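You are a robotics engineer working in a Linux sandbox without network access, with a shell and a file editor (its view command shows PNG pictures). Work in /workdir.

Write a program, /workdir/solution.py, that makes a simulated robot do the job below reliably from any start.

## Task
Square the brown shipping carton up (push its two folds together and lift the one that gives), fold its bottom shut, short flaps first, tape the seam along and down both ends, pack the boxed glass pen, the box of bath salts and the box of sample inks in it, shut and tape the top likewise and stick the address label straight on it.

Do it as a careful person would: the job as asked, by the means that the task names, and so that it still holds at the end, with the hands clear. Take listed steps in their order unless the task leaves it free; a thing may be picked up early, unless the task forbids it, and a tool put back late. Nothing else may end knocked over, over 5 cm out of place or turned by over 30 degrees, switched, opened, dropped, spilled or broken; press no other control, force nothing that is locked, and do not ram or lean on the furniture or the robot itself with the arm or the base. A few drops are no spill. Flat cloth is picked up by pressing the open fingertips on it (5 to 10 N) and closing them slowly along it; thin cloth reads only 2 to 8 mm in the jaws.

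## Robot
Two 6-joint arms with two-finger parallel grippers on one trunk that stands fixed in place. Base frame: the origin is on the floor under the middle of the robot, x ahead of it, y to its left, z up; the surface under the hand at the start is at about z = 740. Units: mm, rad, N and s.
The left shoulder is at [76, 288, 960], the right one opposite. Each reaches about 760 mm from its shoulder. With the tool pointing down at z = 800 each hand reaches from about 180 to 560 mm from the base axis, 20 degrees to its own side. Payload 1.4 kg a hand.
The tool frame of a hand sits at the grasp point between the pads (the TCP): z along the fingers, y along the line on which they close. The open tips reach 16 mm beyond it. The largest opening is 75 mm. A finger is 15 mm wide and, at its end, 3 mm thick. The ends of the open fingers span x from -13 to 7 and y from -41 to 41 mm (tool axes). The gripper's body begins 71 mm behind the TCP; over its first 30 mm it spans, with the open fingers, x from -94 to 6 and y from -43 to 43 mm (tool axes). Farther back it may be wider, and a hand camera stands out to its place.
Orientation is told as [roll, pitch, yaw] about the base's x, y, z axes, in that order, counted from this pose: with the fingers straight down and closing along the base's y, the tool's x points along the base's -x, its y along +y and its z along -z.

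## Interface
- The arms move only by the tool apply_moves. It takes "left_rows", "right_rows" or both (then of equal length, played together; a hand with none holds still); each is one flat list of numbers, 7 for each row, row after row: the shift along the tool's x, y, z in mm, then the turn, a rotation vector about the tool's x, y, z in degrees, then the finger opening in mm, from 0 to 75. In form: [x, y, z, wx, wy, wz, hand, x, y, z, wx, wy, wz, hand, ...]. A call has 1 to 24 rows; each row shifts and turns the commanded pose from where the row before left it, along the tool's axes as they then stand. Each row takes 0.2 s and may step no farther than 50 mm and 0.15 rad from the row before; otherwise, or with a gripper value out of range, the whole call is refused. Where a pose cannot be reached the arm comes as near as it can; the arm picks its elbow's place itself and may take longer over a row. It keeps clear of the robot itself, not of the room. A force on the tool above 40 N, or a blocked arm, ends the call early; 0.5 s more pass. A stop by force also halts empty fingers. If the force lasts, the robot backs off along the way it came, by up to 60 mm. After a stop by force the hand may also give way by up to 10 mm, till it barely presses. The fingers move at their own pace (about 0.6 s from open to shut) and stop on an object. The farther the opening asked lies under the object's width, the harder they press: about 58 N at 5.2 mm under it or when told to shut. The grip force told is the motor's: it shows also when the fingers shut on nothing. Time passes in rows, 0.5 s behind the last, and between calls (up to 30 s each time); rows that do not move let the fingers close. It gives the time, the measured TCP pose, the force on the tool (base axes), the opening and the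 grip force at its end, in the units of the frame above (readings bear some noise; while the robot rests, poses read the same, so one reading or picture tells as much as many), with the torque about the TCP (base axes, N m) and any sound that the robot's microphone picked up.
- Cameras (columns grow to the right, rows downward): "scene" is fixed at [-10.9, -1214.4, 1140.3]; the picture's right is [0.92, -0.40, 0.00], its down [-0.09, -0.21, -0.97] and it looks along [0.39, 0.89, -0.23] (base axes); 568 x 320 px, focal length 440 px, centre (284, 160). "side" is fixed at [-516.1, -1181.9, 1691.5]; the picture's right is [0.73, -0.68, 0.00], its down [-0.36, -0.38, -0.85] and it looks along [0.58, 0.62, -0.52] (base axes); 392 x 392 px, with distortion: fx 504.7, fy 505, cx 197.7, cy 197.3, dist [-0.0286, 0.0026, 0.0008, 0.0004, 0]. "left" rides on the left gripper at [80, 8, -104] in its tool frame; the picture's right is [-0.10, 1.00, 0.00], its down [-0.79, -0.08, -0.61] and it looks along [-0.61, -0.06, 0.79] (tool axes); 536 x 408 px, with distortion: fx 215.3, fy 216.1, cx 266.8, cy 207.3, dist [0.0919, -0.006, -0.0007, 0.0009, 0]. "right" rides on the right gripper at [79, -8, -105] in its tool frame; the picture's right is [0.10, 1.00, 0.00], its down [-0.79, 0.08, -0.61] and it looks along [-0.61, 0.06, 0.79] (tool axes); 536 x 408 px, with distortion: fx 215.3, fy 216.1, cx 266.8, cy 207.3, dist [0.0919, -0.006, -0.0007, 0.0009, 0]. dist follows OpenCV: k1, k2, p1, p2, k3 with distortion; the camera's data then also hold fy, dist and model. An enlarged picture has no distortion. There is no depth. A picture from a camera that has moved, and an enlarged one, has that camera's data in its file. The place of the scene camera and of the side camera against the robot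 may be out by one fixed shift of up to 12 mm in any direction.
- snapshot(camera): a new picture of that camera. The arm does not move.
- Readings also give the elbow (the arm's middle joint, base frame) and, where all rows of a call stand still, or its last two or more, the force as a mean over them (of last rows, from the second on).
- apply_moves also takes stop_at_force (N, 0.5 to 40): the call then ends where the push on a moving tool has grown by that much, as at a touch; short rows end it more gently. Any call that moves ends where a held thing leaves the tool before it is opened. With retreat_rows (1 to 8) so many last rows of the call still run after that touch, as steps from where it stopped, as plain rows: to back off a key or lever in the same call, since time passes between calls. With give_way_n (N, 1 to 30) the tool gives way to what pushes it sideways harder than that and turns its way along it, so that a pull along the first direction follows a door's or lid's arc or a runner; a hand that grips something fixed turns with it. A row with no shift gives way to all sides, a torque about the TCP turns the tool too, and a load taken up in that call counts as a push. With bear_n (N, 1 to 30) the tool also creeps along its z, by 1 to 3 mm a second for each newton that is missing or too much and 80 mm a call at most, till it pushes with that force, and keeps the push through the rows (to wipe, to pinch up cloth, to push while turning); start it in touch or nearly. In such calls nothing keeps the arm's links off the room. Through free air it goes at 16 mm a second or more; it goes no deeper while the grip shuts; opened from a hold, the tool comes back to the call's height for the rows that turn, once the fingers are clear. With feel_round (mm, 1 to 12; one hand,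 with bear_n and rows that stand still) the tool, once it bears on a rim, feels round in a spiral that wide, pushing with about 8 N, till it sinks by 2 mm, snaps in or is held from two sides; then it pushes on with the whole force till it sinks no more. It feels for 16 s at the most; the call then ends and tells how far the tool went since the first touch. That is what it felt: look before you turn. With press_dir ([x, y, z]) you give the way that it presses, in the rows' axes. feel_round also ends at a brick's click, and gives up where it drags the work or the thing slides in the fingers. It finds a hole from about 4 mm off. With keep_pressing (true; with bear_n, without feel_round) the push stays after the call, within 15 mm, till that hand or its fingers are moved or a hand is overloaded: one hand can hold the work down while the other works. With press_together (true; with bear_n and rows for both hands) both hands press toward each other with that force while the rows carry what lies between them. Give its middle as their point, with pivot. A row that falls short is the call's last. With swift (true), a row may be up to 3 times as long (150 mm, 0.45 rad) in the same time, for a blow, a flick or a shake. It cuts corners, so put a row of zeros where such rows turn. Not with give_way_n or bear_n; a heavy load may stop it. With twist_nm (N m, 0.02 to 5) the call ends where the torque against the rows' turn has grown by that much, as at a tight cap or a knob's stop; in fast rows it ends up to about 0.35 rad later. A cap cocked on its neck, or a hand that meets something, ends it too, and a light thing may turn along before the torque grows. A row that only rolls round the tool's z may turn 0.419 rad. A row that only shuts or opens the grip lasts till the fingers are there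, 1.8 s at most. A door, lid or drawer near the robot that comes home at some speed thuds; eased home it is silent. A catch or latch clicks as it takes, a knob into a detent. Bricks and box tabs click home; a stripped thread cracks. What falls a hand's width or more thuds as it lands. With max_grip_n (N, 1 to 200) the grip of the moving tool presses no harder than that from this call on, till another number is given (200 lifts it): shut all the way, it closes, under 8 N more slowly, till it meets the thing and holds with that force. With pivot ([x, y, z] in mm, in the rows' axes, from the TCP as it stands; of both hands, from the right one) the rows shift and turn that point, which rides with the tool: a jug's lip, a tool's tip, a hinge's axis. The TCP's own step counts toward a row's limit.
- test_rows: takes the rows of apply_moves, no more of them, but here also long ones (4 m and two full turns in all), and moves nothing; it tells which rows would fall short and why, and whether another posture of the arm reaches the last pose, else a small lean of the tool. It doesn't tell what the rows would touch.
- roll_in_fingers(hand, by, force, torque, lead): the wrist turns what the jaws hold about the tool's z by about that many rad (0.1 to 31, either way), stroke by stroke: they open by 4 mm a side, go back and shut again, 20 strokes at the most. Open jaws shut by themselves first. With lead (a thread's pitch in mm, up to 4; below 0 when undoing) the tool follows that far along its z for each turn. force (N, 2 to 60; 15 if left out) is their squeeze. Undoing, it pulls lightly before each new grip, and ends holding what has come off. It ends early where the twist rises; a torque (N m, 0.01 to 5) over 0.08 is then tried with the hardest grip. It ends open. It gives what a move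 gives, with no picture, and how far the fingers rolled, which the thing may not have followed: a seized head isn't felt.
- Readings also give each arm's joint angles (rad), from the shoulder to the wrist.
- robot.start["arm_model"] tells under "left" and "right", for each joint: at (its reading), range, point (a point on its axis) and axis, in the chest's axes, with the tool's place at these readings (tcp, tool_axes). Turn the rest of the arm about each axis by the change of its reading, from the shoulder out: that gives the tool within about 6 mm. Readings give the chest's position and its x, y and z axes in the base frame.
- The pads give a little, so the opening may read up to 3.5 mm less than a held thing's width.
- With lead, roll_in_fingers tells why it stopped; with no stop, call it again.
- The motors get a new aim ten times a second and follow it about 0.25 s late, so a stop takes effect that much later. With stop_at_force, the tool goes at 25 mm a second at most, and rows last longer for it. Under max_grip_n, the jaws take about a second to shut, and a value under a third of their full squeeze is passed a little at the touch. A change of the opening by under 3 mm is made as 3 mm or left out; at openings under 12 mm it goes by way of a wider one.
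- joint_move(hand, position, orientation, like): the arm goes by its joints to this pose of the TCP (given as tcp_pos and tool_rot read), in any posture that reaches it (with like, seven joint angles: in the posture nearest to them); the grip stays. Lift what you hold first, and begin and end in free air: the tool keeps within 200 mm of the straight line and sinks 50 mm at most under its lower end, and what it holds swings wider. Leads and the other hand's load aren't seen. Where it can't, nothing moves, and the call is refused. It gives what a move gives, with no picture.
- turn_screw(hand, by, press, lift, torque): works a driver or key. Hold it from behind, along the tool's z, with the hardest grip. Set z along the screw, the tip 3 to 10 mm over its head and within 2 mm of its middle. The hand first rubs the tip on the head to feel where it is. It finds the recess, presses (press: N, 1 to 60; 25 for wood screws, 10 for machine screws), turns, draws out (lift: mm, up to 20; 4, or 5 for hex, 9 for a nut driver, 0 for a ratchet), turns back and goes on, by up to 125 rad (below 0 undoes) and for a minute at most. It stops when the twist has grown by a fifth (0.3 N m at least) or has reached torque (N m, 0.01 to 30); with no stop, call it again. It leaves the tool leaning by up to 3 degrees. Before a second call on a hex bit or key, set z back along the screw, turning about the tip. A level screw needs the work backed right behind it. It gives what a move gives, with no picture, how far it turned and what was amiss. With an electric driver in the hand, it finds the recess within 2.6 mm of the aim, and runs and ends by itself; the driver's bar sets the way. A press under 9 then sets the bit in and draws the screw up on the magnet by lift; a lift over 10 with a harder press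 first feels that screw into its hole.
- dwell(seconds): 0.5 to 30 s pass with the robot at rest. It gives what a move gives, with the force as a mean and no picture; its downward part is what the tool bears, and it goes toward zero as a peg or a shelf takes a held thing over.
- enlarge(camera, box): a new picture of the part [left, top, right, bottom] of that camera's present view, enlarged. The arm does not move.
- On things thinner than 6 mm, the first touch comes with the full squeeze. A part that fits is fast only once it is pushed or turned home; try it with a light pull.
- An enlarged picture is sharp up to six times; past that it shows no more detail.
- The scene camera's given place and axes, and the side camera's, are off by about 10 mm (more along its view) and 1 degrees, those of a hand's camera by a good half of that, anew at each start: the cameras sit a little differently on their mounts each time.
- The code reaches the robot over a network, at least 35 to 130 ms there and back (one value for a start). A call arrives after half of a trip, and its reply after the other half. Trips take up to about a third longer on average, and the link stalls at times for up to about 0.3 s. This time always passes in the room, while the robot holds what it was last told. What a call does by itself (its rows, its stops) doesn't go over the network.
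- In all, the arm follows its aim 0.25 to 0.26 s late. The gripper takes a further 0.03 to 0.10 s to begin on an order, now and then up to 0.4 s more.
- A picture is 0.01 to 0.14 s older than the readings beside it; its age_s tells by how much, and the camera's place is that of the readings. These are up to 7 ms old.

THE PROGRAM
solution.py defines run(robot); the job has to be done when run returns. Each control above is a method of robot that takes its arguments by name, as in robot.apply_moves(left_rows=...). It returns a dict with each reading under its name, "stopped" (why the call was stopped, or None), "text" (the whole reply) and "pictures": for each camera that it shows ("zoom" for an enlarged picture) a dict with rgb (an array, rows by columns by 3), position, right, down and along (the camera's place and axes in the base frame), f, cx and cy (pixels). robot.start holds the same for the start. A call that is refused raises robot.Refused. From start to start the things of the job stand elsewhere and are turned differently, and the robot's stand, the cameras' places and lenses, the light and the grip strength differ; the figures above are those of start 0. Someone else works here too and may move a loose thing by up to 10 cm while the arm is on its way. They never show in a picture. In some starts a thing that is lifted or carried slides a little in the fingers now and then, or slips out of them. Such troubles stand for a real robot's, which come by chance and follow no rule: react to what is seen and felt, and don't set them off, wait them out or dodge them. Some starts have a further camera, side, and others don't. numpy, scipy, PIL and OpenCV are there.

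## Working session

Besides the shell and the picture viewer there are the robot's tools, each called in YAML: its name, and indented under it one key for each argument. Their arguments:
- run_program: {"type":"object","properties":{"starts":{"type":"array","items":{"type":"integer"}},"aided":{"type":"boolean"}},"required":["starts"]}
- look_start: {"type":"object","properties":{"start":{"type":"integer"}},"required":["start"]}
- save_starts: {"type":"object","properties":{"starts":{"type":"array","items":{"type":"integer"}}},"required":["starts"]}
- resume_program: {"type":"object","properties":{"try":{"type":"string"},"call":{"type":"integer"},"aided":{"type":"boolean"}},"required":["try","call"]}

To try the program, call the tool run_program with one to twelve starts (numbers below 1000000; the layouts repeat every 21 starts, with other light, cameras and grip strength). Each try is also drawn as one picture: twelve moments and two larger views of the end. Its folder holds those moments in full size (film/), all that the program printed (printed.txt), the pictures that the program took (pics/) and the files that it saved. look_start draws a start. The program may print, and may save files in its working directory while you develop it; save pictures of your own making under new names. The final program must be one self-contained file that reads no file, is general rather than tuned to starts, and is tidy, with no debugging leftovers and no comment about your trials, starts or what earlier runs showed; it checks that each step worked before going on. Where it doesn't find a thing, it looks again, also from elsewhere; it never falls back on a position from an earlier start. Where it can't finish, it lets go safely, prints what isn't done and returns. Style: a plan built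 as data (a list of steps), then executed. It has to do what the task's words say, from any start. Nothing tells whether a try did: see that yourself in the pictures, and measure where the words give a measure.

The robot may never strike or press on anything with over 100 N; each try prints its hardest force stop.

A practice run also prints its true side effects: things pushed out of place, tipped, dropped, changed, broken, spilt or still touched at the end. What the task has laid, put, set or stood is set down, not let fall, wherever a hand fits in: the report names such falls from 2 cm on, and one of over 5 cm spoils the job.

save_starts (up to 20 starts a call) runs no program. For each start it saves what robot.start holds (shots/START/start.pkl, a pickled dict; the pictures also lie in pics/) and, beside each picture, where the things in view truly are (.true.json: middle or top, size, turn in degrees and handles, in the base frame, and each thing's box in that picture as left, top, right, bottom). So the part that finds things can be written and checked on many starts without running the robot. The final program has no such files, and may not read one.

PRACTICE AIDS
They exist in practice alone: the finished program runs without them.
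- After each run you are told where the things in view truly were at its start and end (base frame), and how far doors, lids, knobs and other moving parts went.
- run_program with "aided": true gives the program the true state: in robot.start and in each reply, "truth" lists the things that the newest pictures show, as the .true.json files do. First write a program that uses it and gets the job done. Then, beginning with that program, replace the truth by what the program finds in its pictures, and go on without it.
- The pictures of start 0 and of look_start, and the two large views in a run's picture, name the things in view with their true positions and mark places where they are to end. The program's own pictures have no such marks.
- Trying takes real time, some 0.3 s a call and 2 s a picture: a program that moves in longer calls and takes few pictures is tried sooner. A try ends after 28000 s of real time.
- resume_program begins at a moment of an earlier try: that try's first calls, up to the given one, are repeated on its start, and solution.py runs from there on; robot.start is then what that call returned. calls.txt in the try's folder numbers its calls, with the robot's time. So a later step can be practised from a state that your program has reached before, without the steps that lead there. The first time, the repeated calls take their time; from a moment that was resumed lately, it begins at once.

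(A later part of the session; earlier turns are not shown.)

```bash
cd /workdir && cat src/arm.py
```

```text
# ----------------------------------------------------------------------------------------------------------------------
# The arms
# ----------------------------------------------------------------------------------------------------------------------

HANDS = ("left", "right")
JOINTS = [0, 1, 3, 4, 5, 6]
STIFFNESS = np.array([80.0, 80, 80, 10, 10, 10])                  # N m per rad
FRICTION = np.radians([0.28, 0.12, 0.5, 0.35, 0.45, 0.44])        # how far a moving joint trails its aim
BINDING = np.radians([0, 0.072, 0, 0.14, 0.2, 0])                 # and how much farther for each N m that it bears
PLAY = np.radians([0.11, 0.045, 0.05, 0.04, 0.03, 0.07])          # how far a link trails its motor
SAG = np.radians([0, 0.045, 0, 0.3, 0.3, 0.3])                    # how far a link bends beyond its motor for each N m
LINK_MASSES = np.array([1.4, 1.0, 0.45, 0.4, 0.9])
DRIFT = np.array([[4.3, 0, -0.75], [0, -2.0, 0], [0, 0.45, 0]])   # mm by which the tool shifts per degree of the wrist's offsets
ERROR_SPREAD = np.r_[0.5, 0.5, 0.5, 3, 3, 3, 3, 3, 4, 0.3, 0.3, 0.7, 0.7, 0.7, 0.3, 0.3, 0.3]   # joints, base, camera mount
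FINGER = np.array([[-37.7, 0, -30], [-25.4, 0, -10], [-12.3, 0, 8], [-4, 0, 16], [6.2, 0.9, 16], [6.6, 2.7, 8],
                   [6, 6.7, -12], [6.6, 11, -24], [6.6, 16.1, -36], [5.9, 22, -48]])
FINGER_BASES = (np.array([[6.1, 22.6, -56], [6, 24.2, -70], [-25, 24.4, -70]]),
                np.array([[7.9, 22.8, -56], [6.4, 24, -62], [-25, 24, -62]]))
FINGER_BALLS = np.array([[3, 1.5, 12, 4], [-3, 1.5, 12, 4], [1, 2.5, 3, 5], [-10, 2.5, 3, 5], [0, 4, -10, 6],
                         [-18, 4, -10, 6], [-2, 7, -26, 8], [-26, 6, -26, 8], [-6, 11, -42, 12], [-36, 10, -44, 12],
                         [-6, 12, -60, 12], [-32, 12, -60, 12], [-58, 12, -60, 12], [-82, 12, -62, 12]])
PALM_BALLS = np.array([[x, y, -86, 18] for x in (-78, -44, -10) for y in (-27, 0, 27)]
                      + [[-44, 0, -120, 36], [5, 0, -123, 9], [28, 0, -119, 9], [52, 0, -115, 9], [84, 0, -110, 22]])
TIP = np.array([1.0, 0, 16])
TIP_CORNERS = np.vstack([FINGER[2:6], FINGER[4:6] * [1, -1, 1]]) - TIP


def read_pose(reply, name):
    return pose(reply[name + "_tcp_pos"], Rotation.from_euler("xyz", reply[name + "_tool_rot"]).as_matrix() @ DOWN)


class Arm:
    """One arm. Its angles are those of its links; the motors read them with the errors found by calibration."""

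    def __init__(self, name, start):
        self.name, self.side = name, 1 if name == "left" else -1
        model, chest = start["arm_model"][name], pose(start["chest position"], np.array(start["chest axes"]).T)
        tool = np.array(model["tool_axes"])
        low, high = np.array(model["range"])[JOINTS].T
        self.motors = Chain(np.array(model["at"])[JOINTS], apply(chest, np.array(model["point"])[JOINTS]),
                            np.array([chest[:3, :3] @ unit(model["axis"][j]) for j in JOINTS]),
                            chest @ pose(model["tcp"], axes(tool[2], tool[0])), low, high)
        self.mount = pose([79.2, 7.7 * self.side, -104.5], axes([-0.61, -0.06 * self.side, 0.79], [-0.1 * self.side, 1, 0]))
        self.lens, self.grey = Picture(start["pictures"][name]), np.array([128.0, 126, 116])
        self.grip, self.mounted = 75.0, False
        self.adrift = False                                       # whether the robot's commanded pose may differ from the one sent
        self.unload()
        self.way = np.zeros(6)
        self.errors = np.zeros(len(ERROR_SPREAD))
        self.read(start)
        self.calibrate(self.errors)
        self.resume()

    def read(self, reply):
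        self.reading = read_pose(reply, self.name)
        self.angles = np.array(reply[self.name + "_joint angles"])[JOINTS]
        self.force = np.array(reply[self.name + "_contact_force"])
        self.width = reply[self.name + "_grip_width"]

    def unload(self):
        """The hand holds nothing. A load has balls that fill it and a middle, in the tool's frame, a weight and a thickness."""
        self.held, self.middle, self.weight, self.thickness = np.zeros((0, 4)), np.zeros(3), 0.0, 0.0

    def has_lost_load(self):
        return self.weight > 0 and self.width < self.thickness - 11

    @contextmanager
    def supposing(self, **state):
        """For planning, lets the arm be in another state for a while."""
        before = {name: getattr(self, name) for name in state}
        vars(self).update(state)
        try:
            yield
        finally:
            vars(self).update(before)

    def resume(self):
        """Takes the place where the arm stands as its aim."""
        self.sent, self.goal, self.way = self.reading, self.q, np.zeros(6)
        self.relax()

    def relax(self):
        """Drops the pushes and the corrections that its aim holds."""
        self.lead, self.push, self.thrust = np.zeros(6), np.zeros(6), np.zeros(3)

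    def base(self, errors):
        foot = pose(self.motors.points[0])
        return foot @ twist(np.r_[errors[6:11], 0]) @ inv(foot)

    def calibrate(self, errors):
        if hasattr(self, "goal"):
            self.goal = self.links(self.goal - self.offset(self.goal, self.errors), errors)
        self.errors, m, base = errors, self.motors, self.base(errors)
        offset, margin = np.radians(errors[:6]), np.array([0.1, 0.1, 0.08, 0.05, 0.05, 0.06])
        self.chain = Chain(m.q0, apply(base, m.points), m.spins @ base[:3, :3].T, base @ m.tool,
                           np.maximum(m.low + np.maximum(offset, 0) + margin, [-9, -9, 0.5, -9, -9, -9]), m.high + np.minimum(offset, 0) - margin)
        self.camera = self.mount @ twist(errors[11:])
        p = self.chain.points
        crook = p[2] + 60 * unit(unit(p[2] - p[1]) + np.cross(unit(p[3] - p[2]), self.chain.spins[2]))
        links = [(1, p[1] + s * (p[2] - p[1]), 42) for s in (0, 0.25, 0.5, 0.75, 1)]
        links += [(2, crook + s * (p[3] - crook), 38) for s in np.linspace(0, 1, 6)]
        wrist = p[5] + self.chain.spins[5] * np.dot(p[4] - p[5], self.chain.spins[5])
        links += [(3, p[3], 42), (3, (p[3] + p[4]) / 2, 38), (3, wrist + 58 * unit(p[4] - wrist), 40), (4, wrist, 42)]
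        self.link_of = np.array([j for j, _, _ in links])
        self.link_balls = np.array([[*centre, radius] for _, centre, radius in links])

    def drift(self, errors):
        return errors[3:6] @ DRIFT * [1, self.side, 1]

    def offset(self, q, errors):
        """How far links at these angles stand from what their motors read."""
        jacobian = self.motors.jacobians(q)[1][0] * np.c_[[1, 1, 1, 1300, 1300, 1300]]
        return np.radians(errors[:6]) + np.linalg.solve(jacobian @ jacobian.T + 2500 * np.eye(6), np.r_[self.drift(errors), 0, 0, 0]) @ jacobian

    def links(self, bent, errors):
        q = bent + self.offset(bent, errors)
        for _ in range(2):
            q = 0.25 * q + 0.75 * (bent + self.offset(q, errors))
        return q

    def torques(self, q):
        """What each joint bears of the weight of the arm and its load, in N m."""
        m = self.motors
        links = m.motions(q)[0]
        p = (links[:, :3, :3] @ m.points[..., None])[..., 0] + links[:, :3, 3]
        spins = (links[:, :3, :3] @ m.spins[..., None])[..., 0]
        middles = np.vstack([(p[1:4] + p[2:5]) / 2, p[5], apply(links[5] @ m.tool, [[-30, 0, -90], self.middle])])
        masses = np.triu(np.ones((6, 6)), -1) * np.r_[LINK_MASSES, self.weight / 9.81]
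        moment = masses @ middles - masses.sum(axis=1, keepdims=True) * p
        return 9.81e-3 * (moment[:, 0] * spins[:, 1] - moment[:, 1] * spins[:, 0])

    @property
    def bent(self):
        """The links' angles, but for the calibrated offsets."""
        return self.angles + SAG * self.torques(self.angles) - PLAY * self.way

    @property
    def q(self):
        return self.links(self.bent, self.errors)

    @property
    def tool(self):
        return self.chain.forward(self.q)

    @property
    def target(self):
        return self.chain.forward(self.goal)

    def aim(self, q):
        """The pose to command so that the links come to these angles."""
        motor = q - self.offset(q, self.errors)
        torques = self.torques(motor)
        motor = motor - SAG * torques + (FRICTION + BINDING * np.abs(torques) + PLAY) * self.way + self.lead + self.push
        motor = motor + self.bend_for(q, self.weight * Z, self.middle)
        return self.motors.forward(np.clip(motor, self.motors.low + 0.01, self.motors.high - 0.01))

    def bend_for(self, q, force, at=TIP):
        """How far the joints' aims must lie ahead for a point of the tool to push with this force."""
        tools, jacobians = self.chain.jacobians(q)
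        forces = np.broadcast_to(force, (len(tools), 3))
        wrenches = np.hstack([forces, np.cross(tools[:, :3, :3] @ at, forces)])
        return (wrenches[:, None] @ jacobians).reshape(np.shape(q)) * 1e-3 / STIFFNESS

    def lag(self, at=TIP):
        """How far a point of the tool is from where it is wanted."""
        return apply(self.target, at) - apply(self.tool, at)

    def stiffness(self, way):
        """The force in N that it takes to shift the fingertips by a mm in a direction, against the give of the joints."""
        return 1e-3 / (self.bend_for(self.goal, way) ** 2 @ STIFFNESS)

    def hand_balls(self, grip=None):
        """The balls that fill the hand, those of the fingertips last."""
        finger = FINGER_BALLS[::-1] + [0, (self.grip if grip is None else grip) / 2, 0, 0]
        return np.vstack([PALM_BALLS, np.stack([finger, finger * [1, -1, 1, 1]], axis=1).reshape(-1, 4)])

    def balls(self, qs, grip=None):
        """Centres and radii of the balls that fill the arm, the hand and what it holds, for rows of angles."""
        links = self.chain.motions(qs)
        hand = moved(self.chain.tool, np.vstack([self.held, self.hand_balls(grip)]))
        frames = links[:, self.link_of]
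        arm = (frames[..., :3, :3] @ self.link_balls[:, :3, None])[..., 0] + frames[..., :3, 3]
        tool = hand[:, :3] @ links[:, 5, :3, :3].transpose(0, 2, 1) + links[:, 5, None, :3, 3]
        return np.concatenate([arm, tool], axis=1), np.r_[self.link_balls[:, 3], hand[:, 3]]

    def commanded_balls(self, qs, grip=None):
        """The balls as the robot's own guard against collisions takes them: by the motors' aims, wider, without the load."""
        if self.weight:
            qs = qs + self.bend_for(qs, self.weight * Z, self.middle)
        centres, radii = self.balls(qs - np.radians(self.errors[:6]), grip)
        links = len(self.link_balls)
        own = np.r_[:links, links + len(self.held):len(radii)]
        return centres[:, own] - self.errors[6:9] - self.drift(self.errors), radii[own] + np.where(own < links, 11, 2)

    def finger_outline(self, opening):
        """The outline of both fingers as the hand's camera sees it, in the tool's frame, dark on its right."""
        outlines = []
        for base, side in zip(FINGER_BASES, (self.side, -self.side)):
            points = (np.vstack([FINGER, base]) + [0, opening / 2, 0]) * [1, side, 1]
            outlines.append(points if side > 0 else points[::-1])
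        return outlines

    def find_mount(self, picture):
        """Finds where the camera sits on the hand from the outline of the open fingers."""
        outline = apply(inv(self.mount), np.vstack([chain_of(o) for o in self.finger_outline(self.width)]))
        darkness, picture.hidden[:] = -picture.rgb.mean(axis=2) / 70, False
        index, part = along(outline, 6)
        way = outline[index, 1] - outline[index, 0]
        points = outline[index, 0] + part[:, None] * way
        normal = (picture.project(points + 0.01 * way) - picture.project(points))[:, ::-1] * [-1, 1]
        normal *= 3 / np.linalg.norm(normal, axis=1, keepdims=True)
        shifts = np.mgrid[-14:14.1:1, -14:14.1:1, -21:21.1:1.5].reshape(3, -1).T
        pixels = picture.project((points - shifts[:, None]).reshape(-1, 3)).reshape(len(shifts), -1, 2)
        soft = cv2.GaussianBlur(darkness, (0, 0), 1)
        contrast = np.clip(sample(soft, pixels + normal) - sample(soft, pixels - normal), -0.5, 0.5).mean(axis=1)
        x = np.r_[shifts[contrast.argmax()], 0, 0, 0]
        for search, scale in ((4, 0.8), (3, 0.5), (2, 0.3)):
            edges = Edges(picture, darkness, apply(inv(twist(x)), outline), search, 0.05, spacing=3)
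            x, _ = solve(lambda x: edges.residuals(apply(inv(twist(x)), outline)), x, [6, 6, 8, 0.35, 0.35, 0.35], scale=scale)
        if edges.support(apply(inv(twist(x)), outline)).sum() > 0.65 * edges.expected.sum():
            self.mount, self.mounted = self.mount @ twist(x), True
            self.calibrate(self.errors)
        return self.mounted

    def own_mask(self, picture):
        """The pixels of the hand's camera that show the hand itself."""
        mask = np.zeros((picture.height, picture.width), np.uint8)
        corners = np.array([[x, y, z] for x in (8, -94) for y in (-46, 46) for z in (-60, -104)])
        for points in self.finger_outline(self.width) + [corners]:
            pixels = picture.project(apply(inv(self.camera), points))
            cv2.fillConvexPoly(mask, cv2.convexHull(pixels.round().astype(np.int32)), 1)
        return cv2.dilate(mask, np.ones((9, 9), np.uint8)) > 0

    def aimed(self, eyes, at, rolls, above):
        """The tool's poses that put its camera at these eyes, with a point so many degrees above the picture's middle."""
        sights = unit(at - eyes)
        rights = unit(np.cross(unit((at - self.chain.points[0]) * [1, 1, 0]) + 0.6 * Z, sights))
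        turns = np.stack([rights, np.cross(sights, rights), sights], axis=-1) @ spun(Z, np.radians(rolls)) @ spun(X, -np.radians(above))
        return poses_of(eyes, turns) @ inv(self.camera)

    def follow(self, poses):
        """Joint angles along a row of poses, or None where the arm cannot follow it."""
        qs, slack = self.chain.inverse(poses)
        return qs if slack.min() > -0.03 and np.abs(np.diff(np.vstack([self.goal, qs]), axis=0)).max() < 0.7 else None
```

```bash
cd /workdir && cat src/rig.py
```

```text
# ----------------------------------------------------------------------------------------------------------------------
# Moving and looking
# ----------------------------------------------------------------------------------------------------------------------

TRUNK = [Box(pose(), [-200, -420, 740], [164, 420, 885]), Box(pose(), [-120, -55, 800], [0, 55, 1800])]
PARKED = {"left": np.array([0.12, -0.3, 1.95, 1.15, 1.57, 0]), "right": np.array([-0.4, -0.2, 1.9, 1.2, 1.57, 0])}
JOINT_WEIGHTS = np.array([1.0, 1, 0.8, 0.5, 0.4, 0.25])
FADING = 0.025                                                    # the turn of a joint, in rad, after which its correction is stale
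Way = namedtuple("Way", "poses qs picks cost")


def joint_line(a, b, step=0.04):
    return np.linspace(a, b, 2 + int(np.abs(b - a).max() / step))[1:]


def between(ours, theirs):
    """For rows of two sets of balls, how near they come to each other."""
    (a, a_radii), (b, b_radii) = ours, theirs
    squares = (a ** 2).sum(-1)[:, :, None] + (b ** 2).sum(-1)[:, None] - 2 * a @ b.transpose(0, 2, 1)
    return (np.sqrt(np.maximum(squares, 0)) - a_radii[:, None] - b_radii).min(axis=(1, 2))


class Rig:
    """Both arms, their cameras and the things that they must keep clear of."""

    def __init__(self, robot):
        self.robot = robot
        self.left, self.right = self.arms = [Arm(name, robot.start) for name in HANDS]
        self.obstacles, self.heard = {}, ""
        self.squeeze = 0.0                                        # mm by which plans may cut into their safety margins
        self.wariness = 0.0                                       # mm that the robot's guard has wanted between the arms beyond them
        self.random = np.random.default_rng(0)

    def other(self, arm):
        return self.right if arm is self.left else self.left

    def besides(self, *names):
        """The boxes of all obstacles but these."""
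        return [box for name, boxes in self.obstacles.items() if name not in names for box in boxes]

    @contextmanager
    def without(self, *names, **instead):
        """For planning, lets these obstacles be gone for a while, and others be there instead."""
        obstacles, self.obstacles = self.obstacles, {name: boxes for name, boxes in self.obstacles.items() if name not in names} | instead
        try:
            yield
        finally:
            self.obstacles = obstacles

    def call(self, name, **arguments):
        try:
            reply = getattr(self.robot, name)(**arguments)
        except self.robot.Refused as refusal:
            raise Trouble(f"the robot refused {name}: {refusal}") from refusal
        self.heard += " ".join(re.findall(r"heard:.*", reply["text"]))
        if "left_tcp_pos" in reply:
            for arm in self.arms:
                arm.read(reply)
        return reply

    def look(self, arm, at=None, span=None):
        """A picture of the hand's camera, or one enlarged to so many mm around a point."""
        if at is None:
            picture = Picture(self.call("snapshot", camera=arm.name)["pictures"][arm.name])
        else:
            seen = apply(inv(arm.tool @ arm.camera), at)
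            (u, v), half = arm.lens.project(seen)[0], np.clip(arm.lens.focal[0] * span / 2 / seen[2], 34, 200)
            u, v = np.clip(u, 1.3 * half, arm.lens.width - 1.3 * half), np.clip(v, half, arm.lens.height - half)
            box = [int(k) for k in (u - 1.3 * half, v - half, u + 1.3 * half, v + half)]
            picture = Picture(self.call("enlarge", camera=arm.name, box=box)["pictures"]["zoom"])
        return self.placed(arm, picture)

    def watch(self, arm, points, distances, elevations=(35, 80), bearings=(-180, 180)):
        """A picture of these points, from a free posture that shows them well.

        Distances, elevations and bearings are the ranges in which the camera may be, from the points' middle."""
        middle, other = np.mean(points, axis=0), self.other(arm)
        far, up, about, roll, above = self.random.uniform(*np.transpose([distances, elevations, bearings, (-180, 180), (5, 28)]), (3000, 5)).T
        eyes = middle + far[:, None] * (spun(Z, np.radians(about)) @ spun(Y, -np.radians(up)))[..., 0]
        tools = arm.aimed(eyes, middle, roll, above)
        qs, slack = arm.chain.inverse(tools)
        qs, cameras = qs[slack > 0.05], tools[slack > 0.05] @ arm.camera
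        seen = (points - cameras[:, None, :3, 3]) @ cameras[:, :3, :3]
        lens = arm.lens
        lens.hidden = arm.own_mask(lens)
        shown = lens.clear(lens.project(seen.reshape(-1, 3))).reshape(seen.shape[:2]) & (seen[..., 2] > 15)
        centres, radii = other.balls(other.goal)
        balls = (centres - cameras[:, None, :3, 3]) @ cameras[:, :3, :3]
        shown &= ((balls ** 2).sum(axis=2)[:, None] - np.maximum(unit(seen) @ balls.swapaxes(1, 2), 0) ** 2 > radii ** 2).all(axis=2)
        costs = np.linalg.norm((qs - arm.goal) * JOINT_WEIGHTS, axis=1) - 10 * shown.mean(axis=1) + far[slack > 0.05] / 300
        qs = qs[np.argsort(costs)[:150]]
        for q in qs[self.clearance(arm, qs) > 25][:3] if len(qs) else ():
            try:
                self.travel(arm, q)
                return self.look(arm)
            except Trouble:
                continue
        return self.look(arm)

    def placed(self, arm, picture):
        picture.arm, picture.bent, picture.tool = arm, arm.bent, arm.tool
        picture.frame, other = picture.tool @ arm.camera, self.other(arm)
        ours, theirs = (np.column_stack([centres[0], radii]) for centres, radii in (arm.balls(arm.q), other.balls(other.q)))
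        picture.cover(arm.own_mask(picture), np.vstack([ours[:9], theirs]))
        grey = picture.find_grey()
        picture.grey = arm.grey = arm.grey if grey is None else grey
        return picture

    def play(self, paths, pushes=None, **options):
        """Moves arms through rows of joint angles, together. Tells whether they went all the way."""
        count, pushes = max(len(path) for path in paths.values()), pushes or {}
        rows, states = {arm: [] for arm in paths}, {arm: [(arm.sent, arm.goal, arm.push)] for arm in paths}
        for k in range(count):
            aims = {}
            for arm, path in paths.items():
                q = path[min(k, len(path) - 1)]
                arm.way = np.where(np.abs(q - arm.goal) > 1e-3, np.sign(q - arm.goal), arm.way)
                arm.lead = arm.lead * np.exp(-np.abs(q - arm.goal) / FADING)
                if arm in pushes:
                    arm.push = pushes[arm][min(k, len(pushes[arm]) - 1)]
                arm.goal, aims[arm] = q, arm.aim(q)
            parts = 1 + int(max(max(np.divide(gap(arm.sent, aims[arm]), (49, 8.4))) for arm in paths))
            for arm in paths:
                start = arm.sent
                for part in range(parts):
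                    aim = blend(start, aims[arm], (part + 1) / parts)
                    step, arm.sent = inv(arm.sent) @ aim, aim
                    rows[arm].append([*step[:3, 3], *np.degrees(logm(step[:3, :3])), arm.grip])
                    states[arm].append((arm.sent, arm.goal, arm.push))
        for done in range(0, len(next(iter(rows.values()))), 24):
            batch = {arm.name + "_rows": np.ravel(rows[arm][done:done + 24]).tolist() for arm in paths}
            reply = self.call("apply_moves", **batch, **options)
            cut_short = reply["stopped"] or "out of reach" in reply["text"]
            if cut_short:
                self.take_stock(reply, {arm: states[arm][done:] for arm in paths})
            if any(arm.has_lost_load() for arm in paths):
                raise Trouble("a hand has lost what it held")
            if cut_short:
                return False
        return True

    def take_stock(self, reply, states):
        """Works out what the arms are commanded to after a call that has ended early. The states are those between its rows."""
        shortfalls = re.findall(r"(left|right) hand out of reach\D*(\d+).*?short by ([\d.]+) mm and ([\d.]+) rad", reply["text"])
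        self.wariness += 6 * ("other arm" in reply["text"])
        for arm in states:
            arm.resume()
            arm.adrift = True
            for hand, row, distance, angle in () if reply["stopped"] else sorted(shortfalls, key=lambda fall: fall[0] == arm.name)[-1:]:
                (before, _, _), (after, _, _) = states[arm][int(row) - 1:int(row) + 1]
                missing = np.dot([float(distance), np.degrees(float(angle))], [1, 5]) / (np.dot(gap(before, after), [1, 5]) + 1e-6)
                arm.sent = blend(after, before, min(missing, 1) * (hand == arm.name))

    def align(self, arm):
        """In free air, commands the arm's pose outright, so that the steps of further rows start from a known one."""
        angles = Rotation.from_matrix(arm.sent[:3, :3] @ DOWN.T).as_euler("xyz")
        with suppress(Trouble):
            self.call("joint_move", hand=arm.name, position=arm.sent[:3, 3].tolist(), orientation=angles.tolist(), like=np.insert(arm.angles, 2, 0).tolist())
            arm.adrift = False

    def settle(self, *arms, within=2.0, at=TIP, rounds=3):
        """Corrects the aims until the tools have come to where they are wanted. Tells whether nothing is in their way."""
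        for _ in range(rounds):
            before = {arm: (arm.lag(at), arm.lead) for arm in arms
                      if max(np.linalg.norm(arm.lag(at)), gap(arm.tool, arm.target)[1] / 0.7) > within}
            if not before:
                break
            for arm in before:
                error = arm.goal - arm.q
                error[np.abs(error) < 2e-3] = 0
                arm.lead = np.clip(arm.lead + np.where(error * arm.way < 0, 0.5, 0.8) * error, -0.35, 0.35)
                arm.way = np.where(error != 0, np.sign(error), arm.way)
            self.play({arm: [arm.goal] for arm in before})
            if any(lag @ lag > 25 and arm.lag(at) @ lag > 0.75 * lag @ lag for arm, (lag, _) in before.items()):
                for arm, (_, lead) in before.items():
                    arm.lead = lead
                return False
        return True

    def fingers(self, openings, **options):
        """Opens or shuts fingers, and waits till they are at rest."""
        for arm, opening in openings.items():
            arm.grip = float(opening)
        for _ in range(3):
            before = {arm: arm.width for arm in openings}
            self.play({arm: [arm.goal] * 3 for arm in openings}, **options)
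            if all(min(abs(arm.width - arm.grip), 4 * abs(arm.width - before[arm])) < 3 for arm in openings):
                break

    def straight(self, goals, thrusts=None, step=25.0, degrees=6.0, rows=1, at=TIP, **options):
        """Moves tools together along straight lines, each to a pose or through a list of poses.

        Thrusts are the forces with which the point "at" of a tool shall push when it gets to these poses."""
        point = {arm: pose(at[arm] if isinstance(at, dict) else at) for arm in goals}
        keys = {arm: np.array([arm.target, *np.reshape(poses, (-1, 4, 4))]) @ point[arm] for arm, poses in goals.items()}
        count = len(next(iter(keys.values()))) - 1
        marks = [k + (part + 1) / parts for k in range(count)
                 for parts in [max(rows, *(len(line(poses[k:k + 2], step, degrees)) for poses in keys.values()))]
                 for part in range(parts)]
        paths, pushes = {}, {}
        for arm, poses in keys.items():
            legs = [int(np.ceil(mark)) - 1 for mark in marks]
            paths[arm] = arm.follow([blend(poses[k], poses[k + 1], mark - k) for k, mark in zip(legs, marks)] @ inv(point[arm]))
            if paths[arm] is None:
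                raise Trouble(f"the {arm.name} arm cannot follow its way")
            forces = np.vstack([arm.thrust, np.broadcast_to((thrusts or {}).get(arm, np.zeros(3)), (count, 3))])
            pushes[arm] = [arm.bend_for(q, forces[k] + (mark - k) * (forces[k + 1] - forces[k]), point[arm][:3, 3])
                           for q, k, mark in zip(paths[arm], legs, marks)]
            arm.thrust = forces[-1]
        if not self.play(paths, pushes, **options):
            raise Trouble("a move has been stopped short")

    def clearance(self, arm, qs, ignore=(), grip=None, other=None, touched=(), thrust=None):
        """For rows of joint angles, how near the arm and its load come to anything.

        The other arm counts where it stands, or at the given angles; ignore names obstacles, "table" or "arm".
        The touched boxes count as well, but not for the fingertips, which push with the given thrust."""
        centres, radii = arm.balls(qs, grip)
        room = np.full(len(centres), 200.0)
        if "table" not in ignore:
            room = np.minimum(room, (centres[..., 2] - radii - TABLE).min(axis=1))
        for box in TRUNK:
            room = np.minimum(room, (box.distance(centres[:, 4:]) - radii[4:]).min(axis=1))
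        if room.min() < 30:
            hand, sizes = arm.commanded_balls(qs, grip)
            room = np.minimum(room, (TRUNK[0].distance(hand[:, len(arm.link_of):]) - sizes[len(arm.link_of):]).min(axis=1) - 3)
        shoulder = np.linalg.norm(centres[:, 15:, None] - centres[:, None, :4], axis=-1) - radii[15:, None] - radii[:4]
        room = np.minimum(room, shoulder.min(axis=(1, 2)) - 10)
        for box in self.besides(*ignore):
            room = np.minimum(room, (box.distance(centres) - radii).min(axis=1))
        for box in touched:
            apart = box.distance(centres[:, :-8]) - radii[:-8]
            room = np.minimum(room, (apart + np.where(radii[:-8] < 8.5, 8, 0)).min(axis=1))
        if "arm" not in ignore:
            partner = self.other(arm)
            room = np.minimum(room, between((centres, radii), partner.balls(partner.goal if other is None else other)) - 8)
            theirs = partner.commanded_balls((partner.goal if other is None else other) + partner.push)
            for aims in [qs] if thrust is None else [qs, qs + arm.bend_for(qs, thrust)]:
                room = np.minimum(room, between(arm.commanded_balls(aims, grip), theirs) - self.wariness)
        return room

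    def plan(self, arm, layers, costs=0.0, links=None, touched=None, others=None, room=5.0, **scene):
        """Finds the best row of poses, one out of each layer, or None.

        Links tell which choice may follow which (True: only the same one); else any that differs little may. For each
        layer, touched gives boxes that only the fingertips may come near, and others the other arm's angles."""
        layers = np.asarray(layers)
        qs, slack = (a.reshape(layers.shape[:2] + a.shape[1:]) for a in arm.chain.inverse(layers))
        price = np.where(slack > 0, costs + 60 * np.maximum(0.3 - slack, 0) ** 2, np.inf)
        alive, totals, parents = [], None, []
        for k in range(len(layers)):
            here = np.flatnonzero(np.isfinite(price[k]))
            if k and len(here):
                allowed = here[:, None] == alive[-1] if links is True else np.ones((len(here), len(totals)), bool)
                to, of = np.nonzero(allowed if np.ndim(links) < 2 else links[np.ix_(here, alive[-1])])
                steps, ways = np.abs(qs[k, here[to]] - qs[k - 1, alive[-1][of]]), np.full(allowed.shape, np.inf)
                ways[to, of] = np.where(steps.max(axis=1) < 0.9, totals[of] + 6 * (steps ** 2).sum(axis=1), np.inf)
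                here, ways = (a[np.isfinite(ways).any(axis=1)] for a in (here, ways))
            if not len(here):
                return None
            free = self.clearance(arm, qs[k, here], other=None if others is None else others[k],
                                  touched=touched[k] if touched else (), **scene)
            good = free >= room - self.squeeze
            if not good.any():
                return None
            totals = price[k, here[good]] + 0.01 * np.maximum(25 - free[good], 0) ** 2
            if k:
                totals += ways[good].min(axis=1)
                parents.append(ways[good].argmin(axis=1))
            alive.append(here[good])
        picks = [np.argmin(totals)]
        for parent in parents[::-1]:
            picks.insert(0, parent[picks[0]])
        picks = [options[pick] for options, pick in zip(alive, picks)]
        rows = np.arange(len(layers))
        return Way(layers[rows, picks], qs[rows, picks], picks, totals.min())

    def choose(self, arm, ways, costs=0.0, **options):
        """The best of several rows of poses, or None."""
        return self.plan(arm, np.swapaxes(ways, 0, 1), np.divide(costs, len(ways[0])), True, **options)

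    def plan_both(self, wishes):
        """Ways for both arms that keep clear of each other, or None. The wishes are the arguments of plan."""
        best = None
        for leader, follower in (self.arms, self.arms[::-1]):
            one = self.plan(leader, **{**wishes[leader], "ignore": (*wishes[leader].get("ignore", ()), "arm")})
            if one is None:
                return None
            with leader.supposing(grip=wishes[leader]["grip"]):
                two = self.plan(follower, **wishes[follower], others=one.qs)
            if two is not None and (best is None or one.cost + two.cost < sum(way.cost for way in best.values())):
                best = {leader: one, follower: two}
        return best

    def route(self, arm, goal, ignore=(), margin=22.0):
        """A way through free air from where the arm stands to these joint angles, or None."""
        start = arm.goal
        ends = np.array([start, goal])
        near_ends = np.minimum(self.clearance(arm, ends, ignore) - 2, margin)
        weight = JOINT_WEIGHTS

        def free(a, b):
            qs = joint_line(a, b)
            away = np.abs((qs[:, None] - ends) * weight).sum(axis=2)
            return (self.clearance(arm, qs, ignore) >= np.minimum(margin, (near_ends + 40 * away).min(axis=1))).all()

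        def grow(tree, towards, reach):
            nodes, parents = tree
            k = np.argmin((((np.array(nodes) - towards) * weight) ** 2).sum(axis=1))
            distance = np.linalg.norm((towards - nodes[k]) * weight)
            new = nodes[k] + (towards - nodes[k]) * min(1, reach / max(distance, 1e-9))
            if not free(nodes[k], new):
                return None
            nodes.append(new)
            parents.append(k)
            return new

        def branch(tree):
            k, nodes = len(tree[0]) - 1, []
            while k >= 0:
                nodes.append(tree[0][k])
                k = tree[1][k]
            return nodes

        way = [start, goal] if free(start, goal) else None
        trees = [([start], [-1]), ([goal], [-1])]
        for n in range(1500):
            if way:
                break
            towards = start + (goal - start) * self.random.random() + self.random.normal(0, 0.25 + n / 1200, 6) / np.sqrt(weight)
            new = grow(trees[n % 2], np.clip(towards, arm.chain.low, arm.chain.high), self.random.uniform(0.08, 0.5))
            if new is not None and grow(trees[1 - n % 2], new, 9) is not None:
                way = branch(trees[0])[::-1] + branch(trees[1])[1:]
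        if not way:
            return None
        if len(way) > 2:
            way = [start] + [q for a, b in zip(way, way[1:]) for q in joint_line(a, b, 0.2)]
            for _ in range(40):
                i, j = np.sort(self.random.integers(0, len(way), 2))
                if j > i + 1 and free(way[i], way[j]):
                    way = way[:i + 1] + list(joint_line(way[i], way[j], 0.2)) + way[j + 1:]
        return np.array([q for a, b in zip(way, way[1:]) for q in joint_line(a, b, 0.02)])

    def travel(self, arm, goal, ignore=(), pace=1.0):
        """Takes the arm through free air to a pose or to joint angles."""
        if np.ndim(goal) == 2:
            (goal,), (slack,) = arm.chain.inverse(goal)
            if slack < -0.03:
                raise Trouble(f"a pose is out of the {arm.name} arm's reach")
        for _ in range(3):
            way = self.route(arm, goal, ignore)
            if way is None:
                break
            tools = arm.chain.motions(np.vstack([arm.goal, way]))[:, 5] @ arm.chain.tool
            lengths = [max(np.divide(gap(a, b), (38, 6.8))) for a, b in zip(tools, tools[1:])]
            lengths = np.maximum(lengths, np.abs(np.diff(np.vstack([arm.goal, way]), axis=0)).max(axis=1) / 0.16) / pace
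            marks = np.r_[0, np.cumsum(lengths)]
            stops = np.linspace(0, marks[-1], 2 + int(marks[-1]))[1:]
            rows = np.column_stack([np.interp(stops, marks, column) for column in np.vstack([arm.goal, way]).T])
            arm.relax()
            if self.play({arm: rows}):
                if arm.adrift:
                    self.align(arm)
                return
            self.withdraw(arm)
        raise Trouble(f"the {arm.name} arm finds no free way")

    def park(self, arm):
        """Takes an arm out of the way."""
        if np.abs(arm.goal - PARKED[arm.name]).max() > 0.1:
            arm.adrift = True
            self.travel(arm, PARKED[arm.name])

    def gather(self, goals):
        """Takes the arms to their joint angles, first the one that the other leaves more room for."""
        def room(arm):
            return between(arm.balls(joint_line(arm.goal, goals[arm])), self.other(arm).balls(self.other(arm).goal)).min()
        order = sorted(goals, key=room, reverse=True)
        if len(order) > 1 and room(order[0]) < 35:
            self.park(order[1])
        for arm in order:
            self.travel(arm, goals[arm])

    def withdraw(self, arm):
        """Ends all pushing, and backs the hand off from what it may touch."""
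        arm.goal = arm.q
        arm.relax()
        self.play({arm: [arm.goal] * 2})
        if self.clearance(arm, arm.goal)[0] < 20:
            back = -arm.target[:3, 2]
            ways = [line([arm.target, shifted(arm.target, 45 * unit(way))], 15) for way in (back, back + Z, Z, back + 0.3 * Z + arm.side * Y)]
            ways = [qs for qs in map(arm.follow, ways) if qs is not None]
            if ways:
                self.play({arm: max(ways, key=lambda qs: self.clearance(arm, qs).sum())})
```

```bash
cd /workdir && cat src/carrying.py
```

```text
# ----------------------------------------------------------------------------------------------------------------------
# Taking things and setting them down
# ----------------------------------------------------------------------------------------------------------------------

HOVER = 60 * Z


def load_of(thing, grasp):
    return dict(held=moved(inv(grasp), thing.balls()), middle=inv(grasp)[:3, 3], weight=thing.weight, thickness=thing.width)


class Carrying:
    """Takes things and sets them down."""

    def __init__(self, rig, sight):
        self.rig, self.sight, self.loads, self.lost = rig, sight, {}, []

    def rate(self, arm, thing, frames, grasps, spare=16):
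        """For each frame of the thing and each grasp, how awkward it is to take it there or to set it down."""
        tools = np.reshape(frames, (-1, 1, 4, 4)) @ np.reshape(grasps, (-1, 4, 4))
        costs = np.zeros(tools.shape[:2])
        for above in (0 * Z, HOVER):
            qs, slack = arm.chain.inverse(pose(above) @ tools)
            free = np.full(len(qs), -1.0)
            if (slack > 0).any():
                free[slack > 0] = self.rig.clearance(arm, qs[slack > 0], (thing.name, "table", "arm"), min(thing.width + spare, 75), touched=[TABLE_TOP])
            costs += np.where(free > 2, 60 * np.maximum(0.3 - slack, 0) ** 2 + 0.01 * np.maximum(25 - free, 0) ** 2, np.inf).reshape(costs.shape)
        return costs

    def room_at(self, thing, frames):
        """For frames of a thing, how far it would be from all others; below 0 where it would not lie safely on the table."""
        balls, frames = thing.balls(), np.array(frames)
        centres = balls[:, :3] @ frames[:, :3, :3].transpose(0, 2, 1) + frames[:, None, :3, 3]
        room = np.min([(box.distance(centres) - balls[:, 3]).min(axis=1) for box in self.rig.besides(thing.name) + TRUNK], axis=0)
        return np.where(self.sight.on_table(frames[:, :3, 3], 40) & (self.sight.on_table(centres, 5).mean(axis=1) > 0.75), room, -50)

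    def plan_move(self, arm, thing, grasps, grasp_costs, spots, spot_costs):
        """The best grasp with which to take the thing to one of these spots, and that spot; or None."""
        here = self.rate(arm, thing, thing.frame, grasps)[0] + grasp_costs
        usable = np.argsort(here)[:min(np.isfinite(here).sum(), 16)]
        room, spots = self.room_at(thing, spots), np.array(spots)
        spot_costs = np.where(room > 10, spot_costs + 0.005 * np.maximum(45 - room, 0) ** 2, np.inf)
        free = np.argsort(spot_costs)[:min(np.isfinite(spot_costs).sum(), 600)]
        if not len(usable) or not len(free):
            return None
        costs = self.rate(arm, thing, spots[free], np.array(grasps)[usable]) + here[usable] + spot_costs[free, None]
        spot, grasp = np.unravel_index(costs.argmin(), costs.shape)
        return (grasps[usable[grasp]], spots[free[spot]]) if np.isfinite(costs.min()) else None

    def hover(self, arm, thing, grasp):
        """Takes the open hand over the thing, and follows it till two looks agree on where it lies."""
        rig = self.rig
        for _ in range(5):
            spare = first((spare if np.isfinite(self.rate(arm, thing, thing.frame, grasp, spare)) else None for spare in (34, 24, 16)),
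                          f"the {thing.name} no longer lies as the grasp needs it")
            rig.fingers({arm: min(thing.width + spare, 75)})
            rig.travel(arm, pose(HOVER) @ thing.frame @ grasp)
            rig.settle(arm)
            if self.sight.relook(arm, thing):
                return
        raise Trouble(f"the {thing.name} does not stay where it is seen")

    def take(self, arm, thing, grasp):
        rig = self.rig
        rig.park(rig.other(arm))
        self.hover(arm, thing, grasp)
        at, opening = thing.frame @ grasp, arm.grip
        thing.home = thing.frame if thing.home is None else thing.home
        rig.straight({arm: [shifted(at, 0.7 * HOVER), shifted(at, 12 * Z)]}, step=15)
        if rig.settle(arm):
            rig.straight({arm: at}, rows=2)
            rig.settle(arm, within=1.5)
            rig.fingers({arm: 0}, max_grip_n=thing.squeeze)
        if arm.grip or abs(arm.width + 1 - thing.width) > 5:
            rig.fingers({arm: opening}, max_grip_n=200)
            rig.straight({arm: shifted(at, HOVER)})
            self.sight.relook(arm, thing)
            raise Trouble(f"the hand has missed the {thing.name}")
        self.hold(arm, thing, inv(thing.frame) @ arm.tool)
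        thing.seen_grasp = None
        thing.seen_grasp = self.sight.grasp_of(arm, thing)
        rig.straight({arm: shifted(at, HOVER)}, step=12)

    def hold(self, arm, thing, grasp):
        self.loads[arm], thing.grasp = thing, grasp
        self.rig.obstacles.pop(thing.name, None)
        vars(arm).update(load_of(thing, grasp))

    def regard(self, arm):
        """Looks whether the load has slid in the fingers, and tells so."""
        thing = self.loads[arm]
        seen = None if thing.seen_grasp is None else self.sight.grasp_of(arm, thing)
        if seen is None or np.less(gap(seen, thing.seen_grasp), (2.5, 1.5)).all():
            return False
        self.hold(arm, thing, thing.grasp @ inv(thing.seen_grasp) @ seen)
        thing.seen_grasp = seen
        return True

    def let_go(self, arm, spare):
        arm.unload()
        arm.relax()
        self.rig.fingers({arm: min(self.loads.pop(arm).width + spare, 75)}, max_grip_n=200)

    def set_down(self, arm, frame):
        rig, thing = self.rig, self.loads[arm]
        rig.travel(arm, pose(HOVER) @ frame @ thing.grasp)
        self.regard(arm)
        at = frame @ thing.grasp
        rig.straight({arm: [shifted(at, 0.8 * HOVER), shifted(at, 8 * Z)]}, step=15)
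        rig.settle(arm)
        rig.straight({arm: at}, {arm: -(thing.weight + 1) * Z}, rows=4, at=arm.middle)
        self.let_go(arm, 20)
        self.sight.place(thing, frame)
        rig.straight({arm: shifted(at, HOVER)}, step=15)
        self.sight.relook(arm, thing)

    def move(self, arm, thing, *choices):
        """Takes a thing to one of many spots, and tells whether it can. The choices are the arguments of plan_move."""
        plan = self.plan_move(arm, thing, *choices)
        if plan:
            self.take(arm, thing, plan[0])
            self.set_down(arm, plan[1])
        return bool(plan)

    def plan_drag(self, arm, thing, grasps, grasp_costs):
        """The way of the fingertips that drag a box by its top to where the hand can take it, or None."""
        shifts = np.mgrid[-150:61:30, -120:121:30, 0:1].reshape(3, -1).T
        frames = np.array([shifted(thing.frame, shift) for shift in shifts])
        costs = (self.rate(arm, thing, frames, grasps, 34) + grasp_costs).min(axis=1) + np.linalg.norm(shifts, axis=1) / 20
        for k in np.argsort(costs)[:np.isfinite(costs).sum()]:
            stages = [thing.frame, *line([thing.frame, frames[k]])]
            room, tops = self.room_at(thing, stages), [apply(stage, thing.size / 2 * Z) for stage in stages]
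            points = np.array([tops[0] + 25 * Z, *tops, tops[-1] + 25 * Z])
            way = room.min() >= min(room[0], 3) and self.rig.plan(arm, **fingertip_layers(points, np.tile(Z, (len(points), 1)), 40),
                                                                  grip=0, ignore=(thing.name, "arm"), room=3)
            if way:
                return way
        return None

    def drag(self, arm, thing, grasps, grasp_costs):
        rig = self.rig
        rig.park(rig.other(arm))
        self.sight.inspect(arm, thing)
        way = first([self.plan_drag(arm, thing, grasps, grasp_costs)], f"the hand cannot get at the {thing.name}")
        shift = way.poses[-1, :3, 3] - way.poses[0, :3, 3]
        rig.fingers({arm: 0})
        rig.travel(arm, way.qs[0])
        rig.settle(arm)
        rig.straight({arm: way.poses[[1, 1]]}, {arm: [0 * Z, -4 * Z]}, rows=3)
        rig.straight({arm: way.poses[2:-1]}, {arm: 2 * unit(shift + 1e-6) - 4 * Z}, step=8)
        self.sight.place(thing, shifted(thing.frame, shift))
        rig.straight({arm: way.poses[-2:]}, rows=3)
        self.sight.inspect(arm, thing)

    def recover(self):
        """Backs the hands off. Sets down what they hold where they took it, and finds what has slipped out of them."""
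        rig = self.rig
        rig.call("dwell", seconds=1)
        for arm, thing in list(self.loads.items()):
            if arm.has_lost_load():
                self.let_go(arm, 75)
                self.lost.append(thing)
                thing.frame = thing.lying(*arm.tool[:2, 3], 0)
        for arm in rig.arms:
            rig.withdraw(arm)
        for arm, thing in list(self.loads.items()):
            self.set_down(arm, thing.frame)
        while self.lost:
            self.sight.search(self.lost[0])
            self.lost.pop(0)
```

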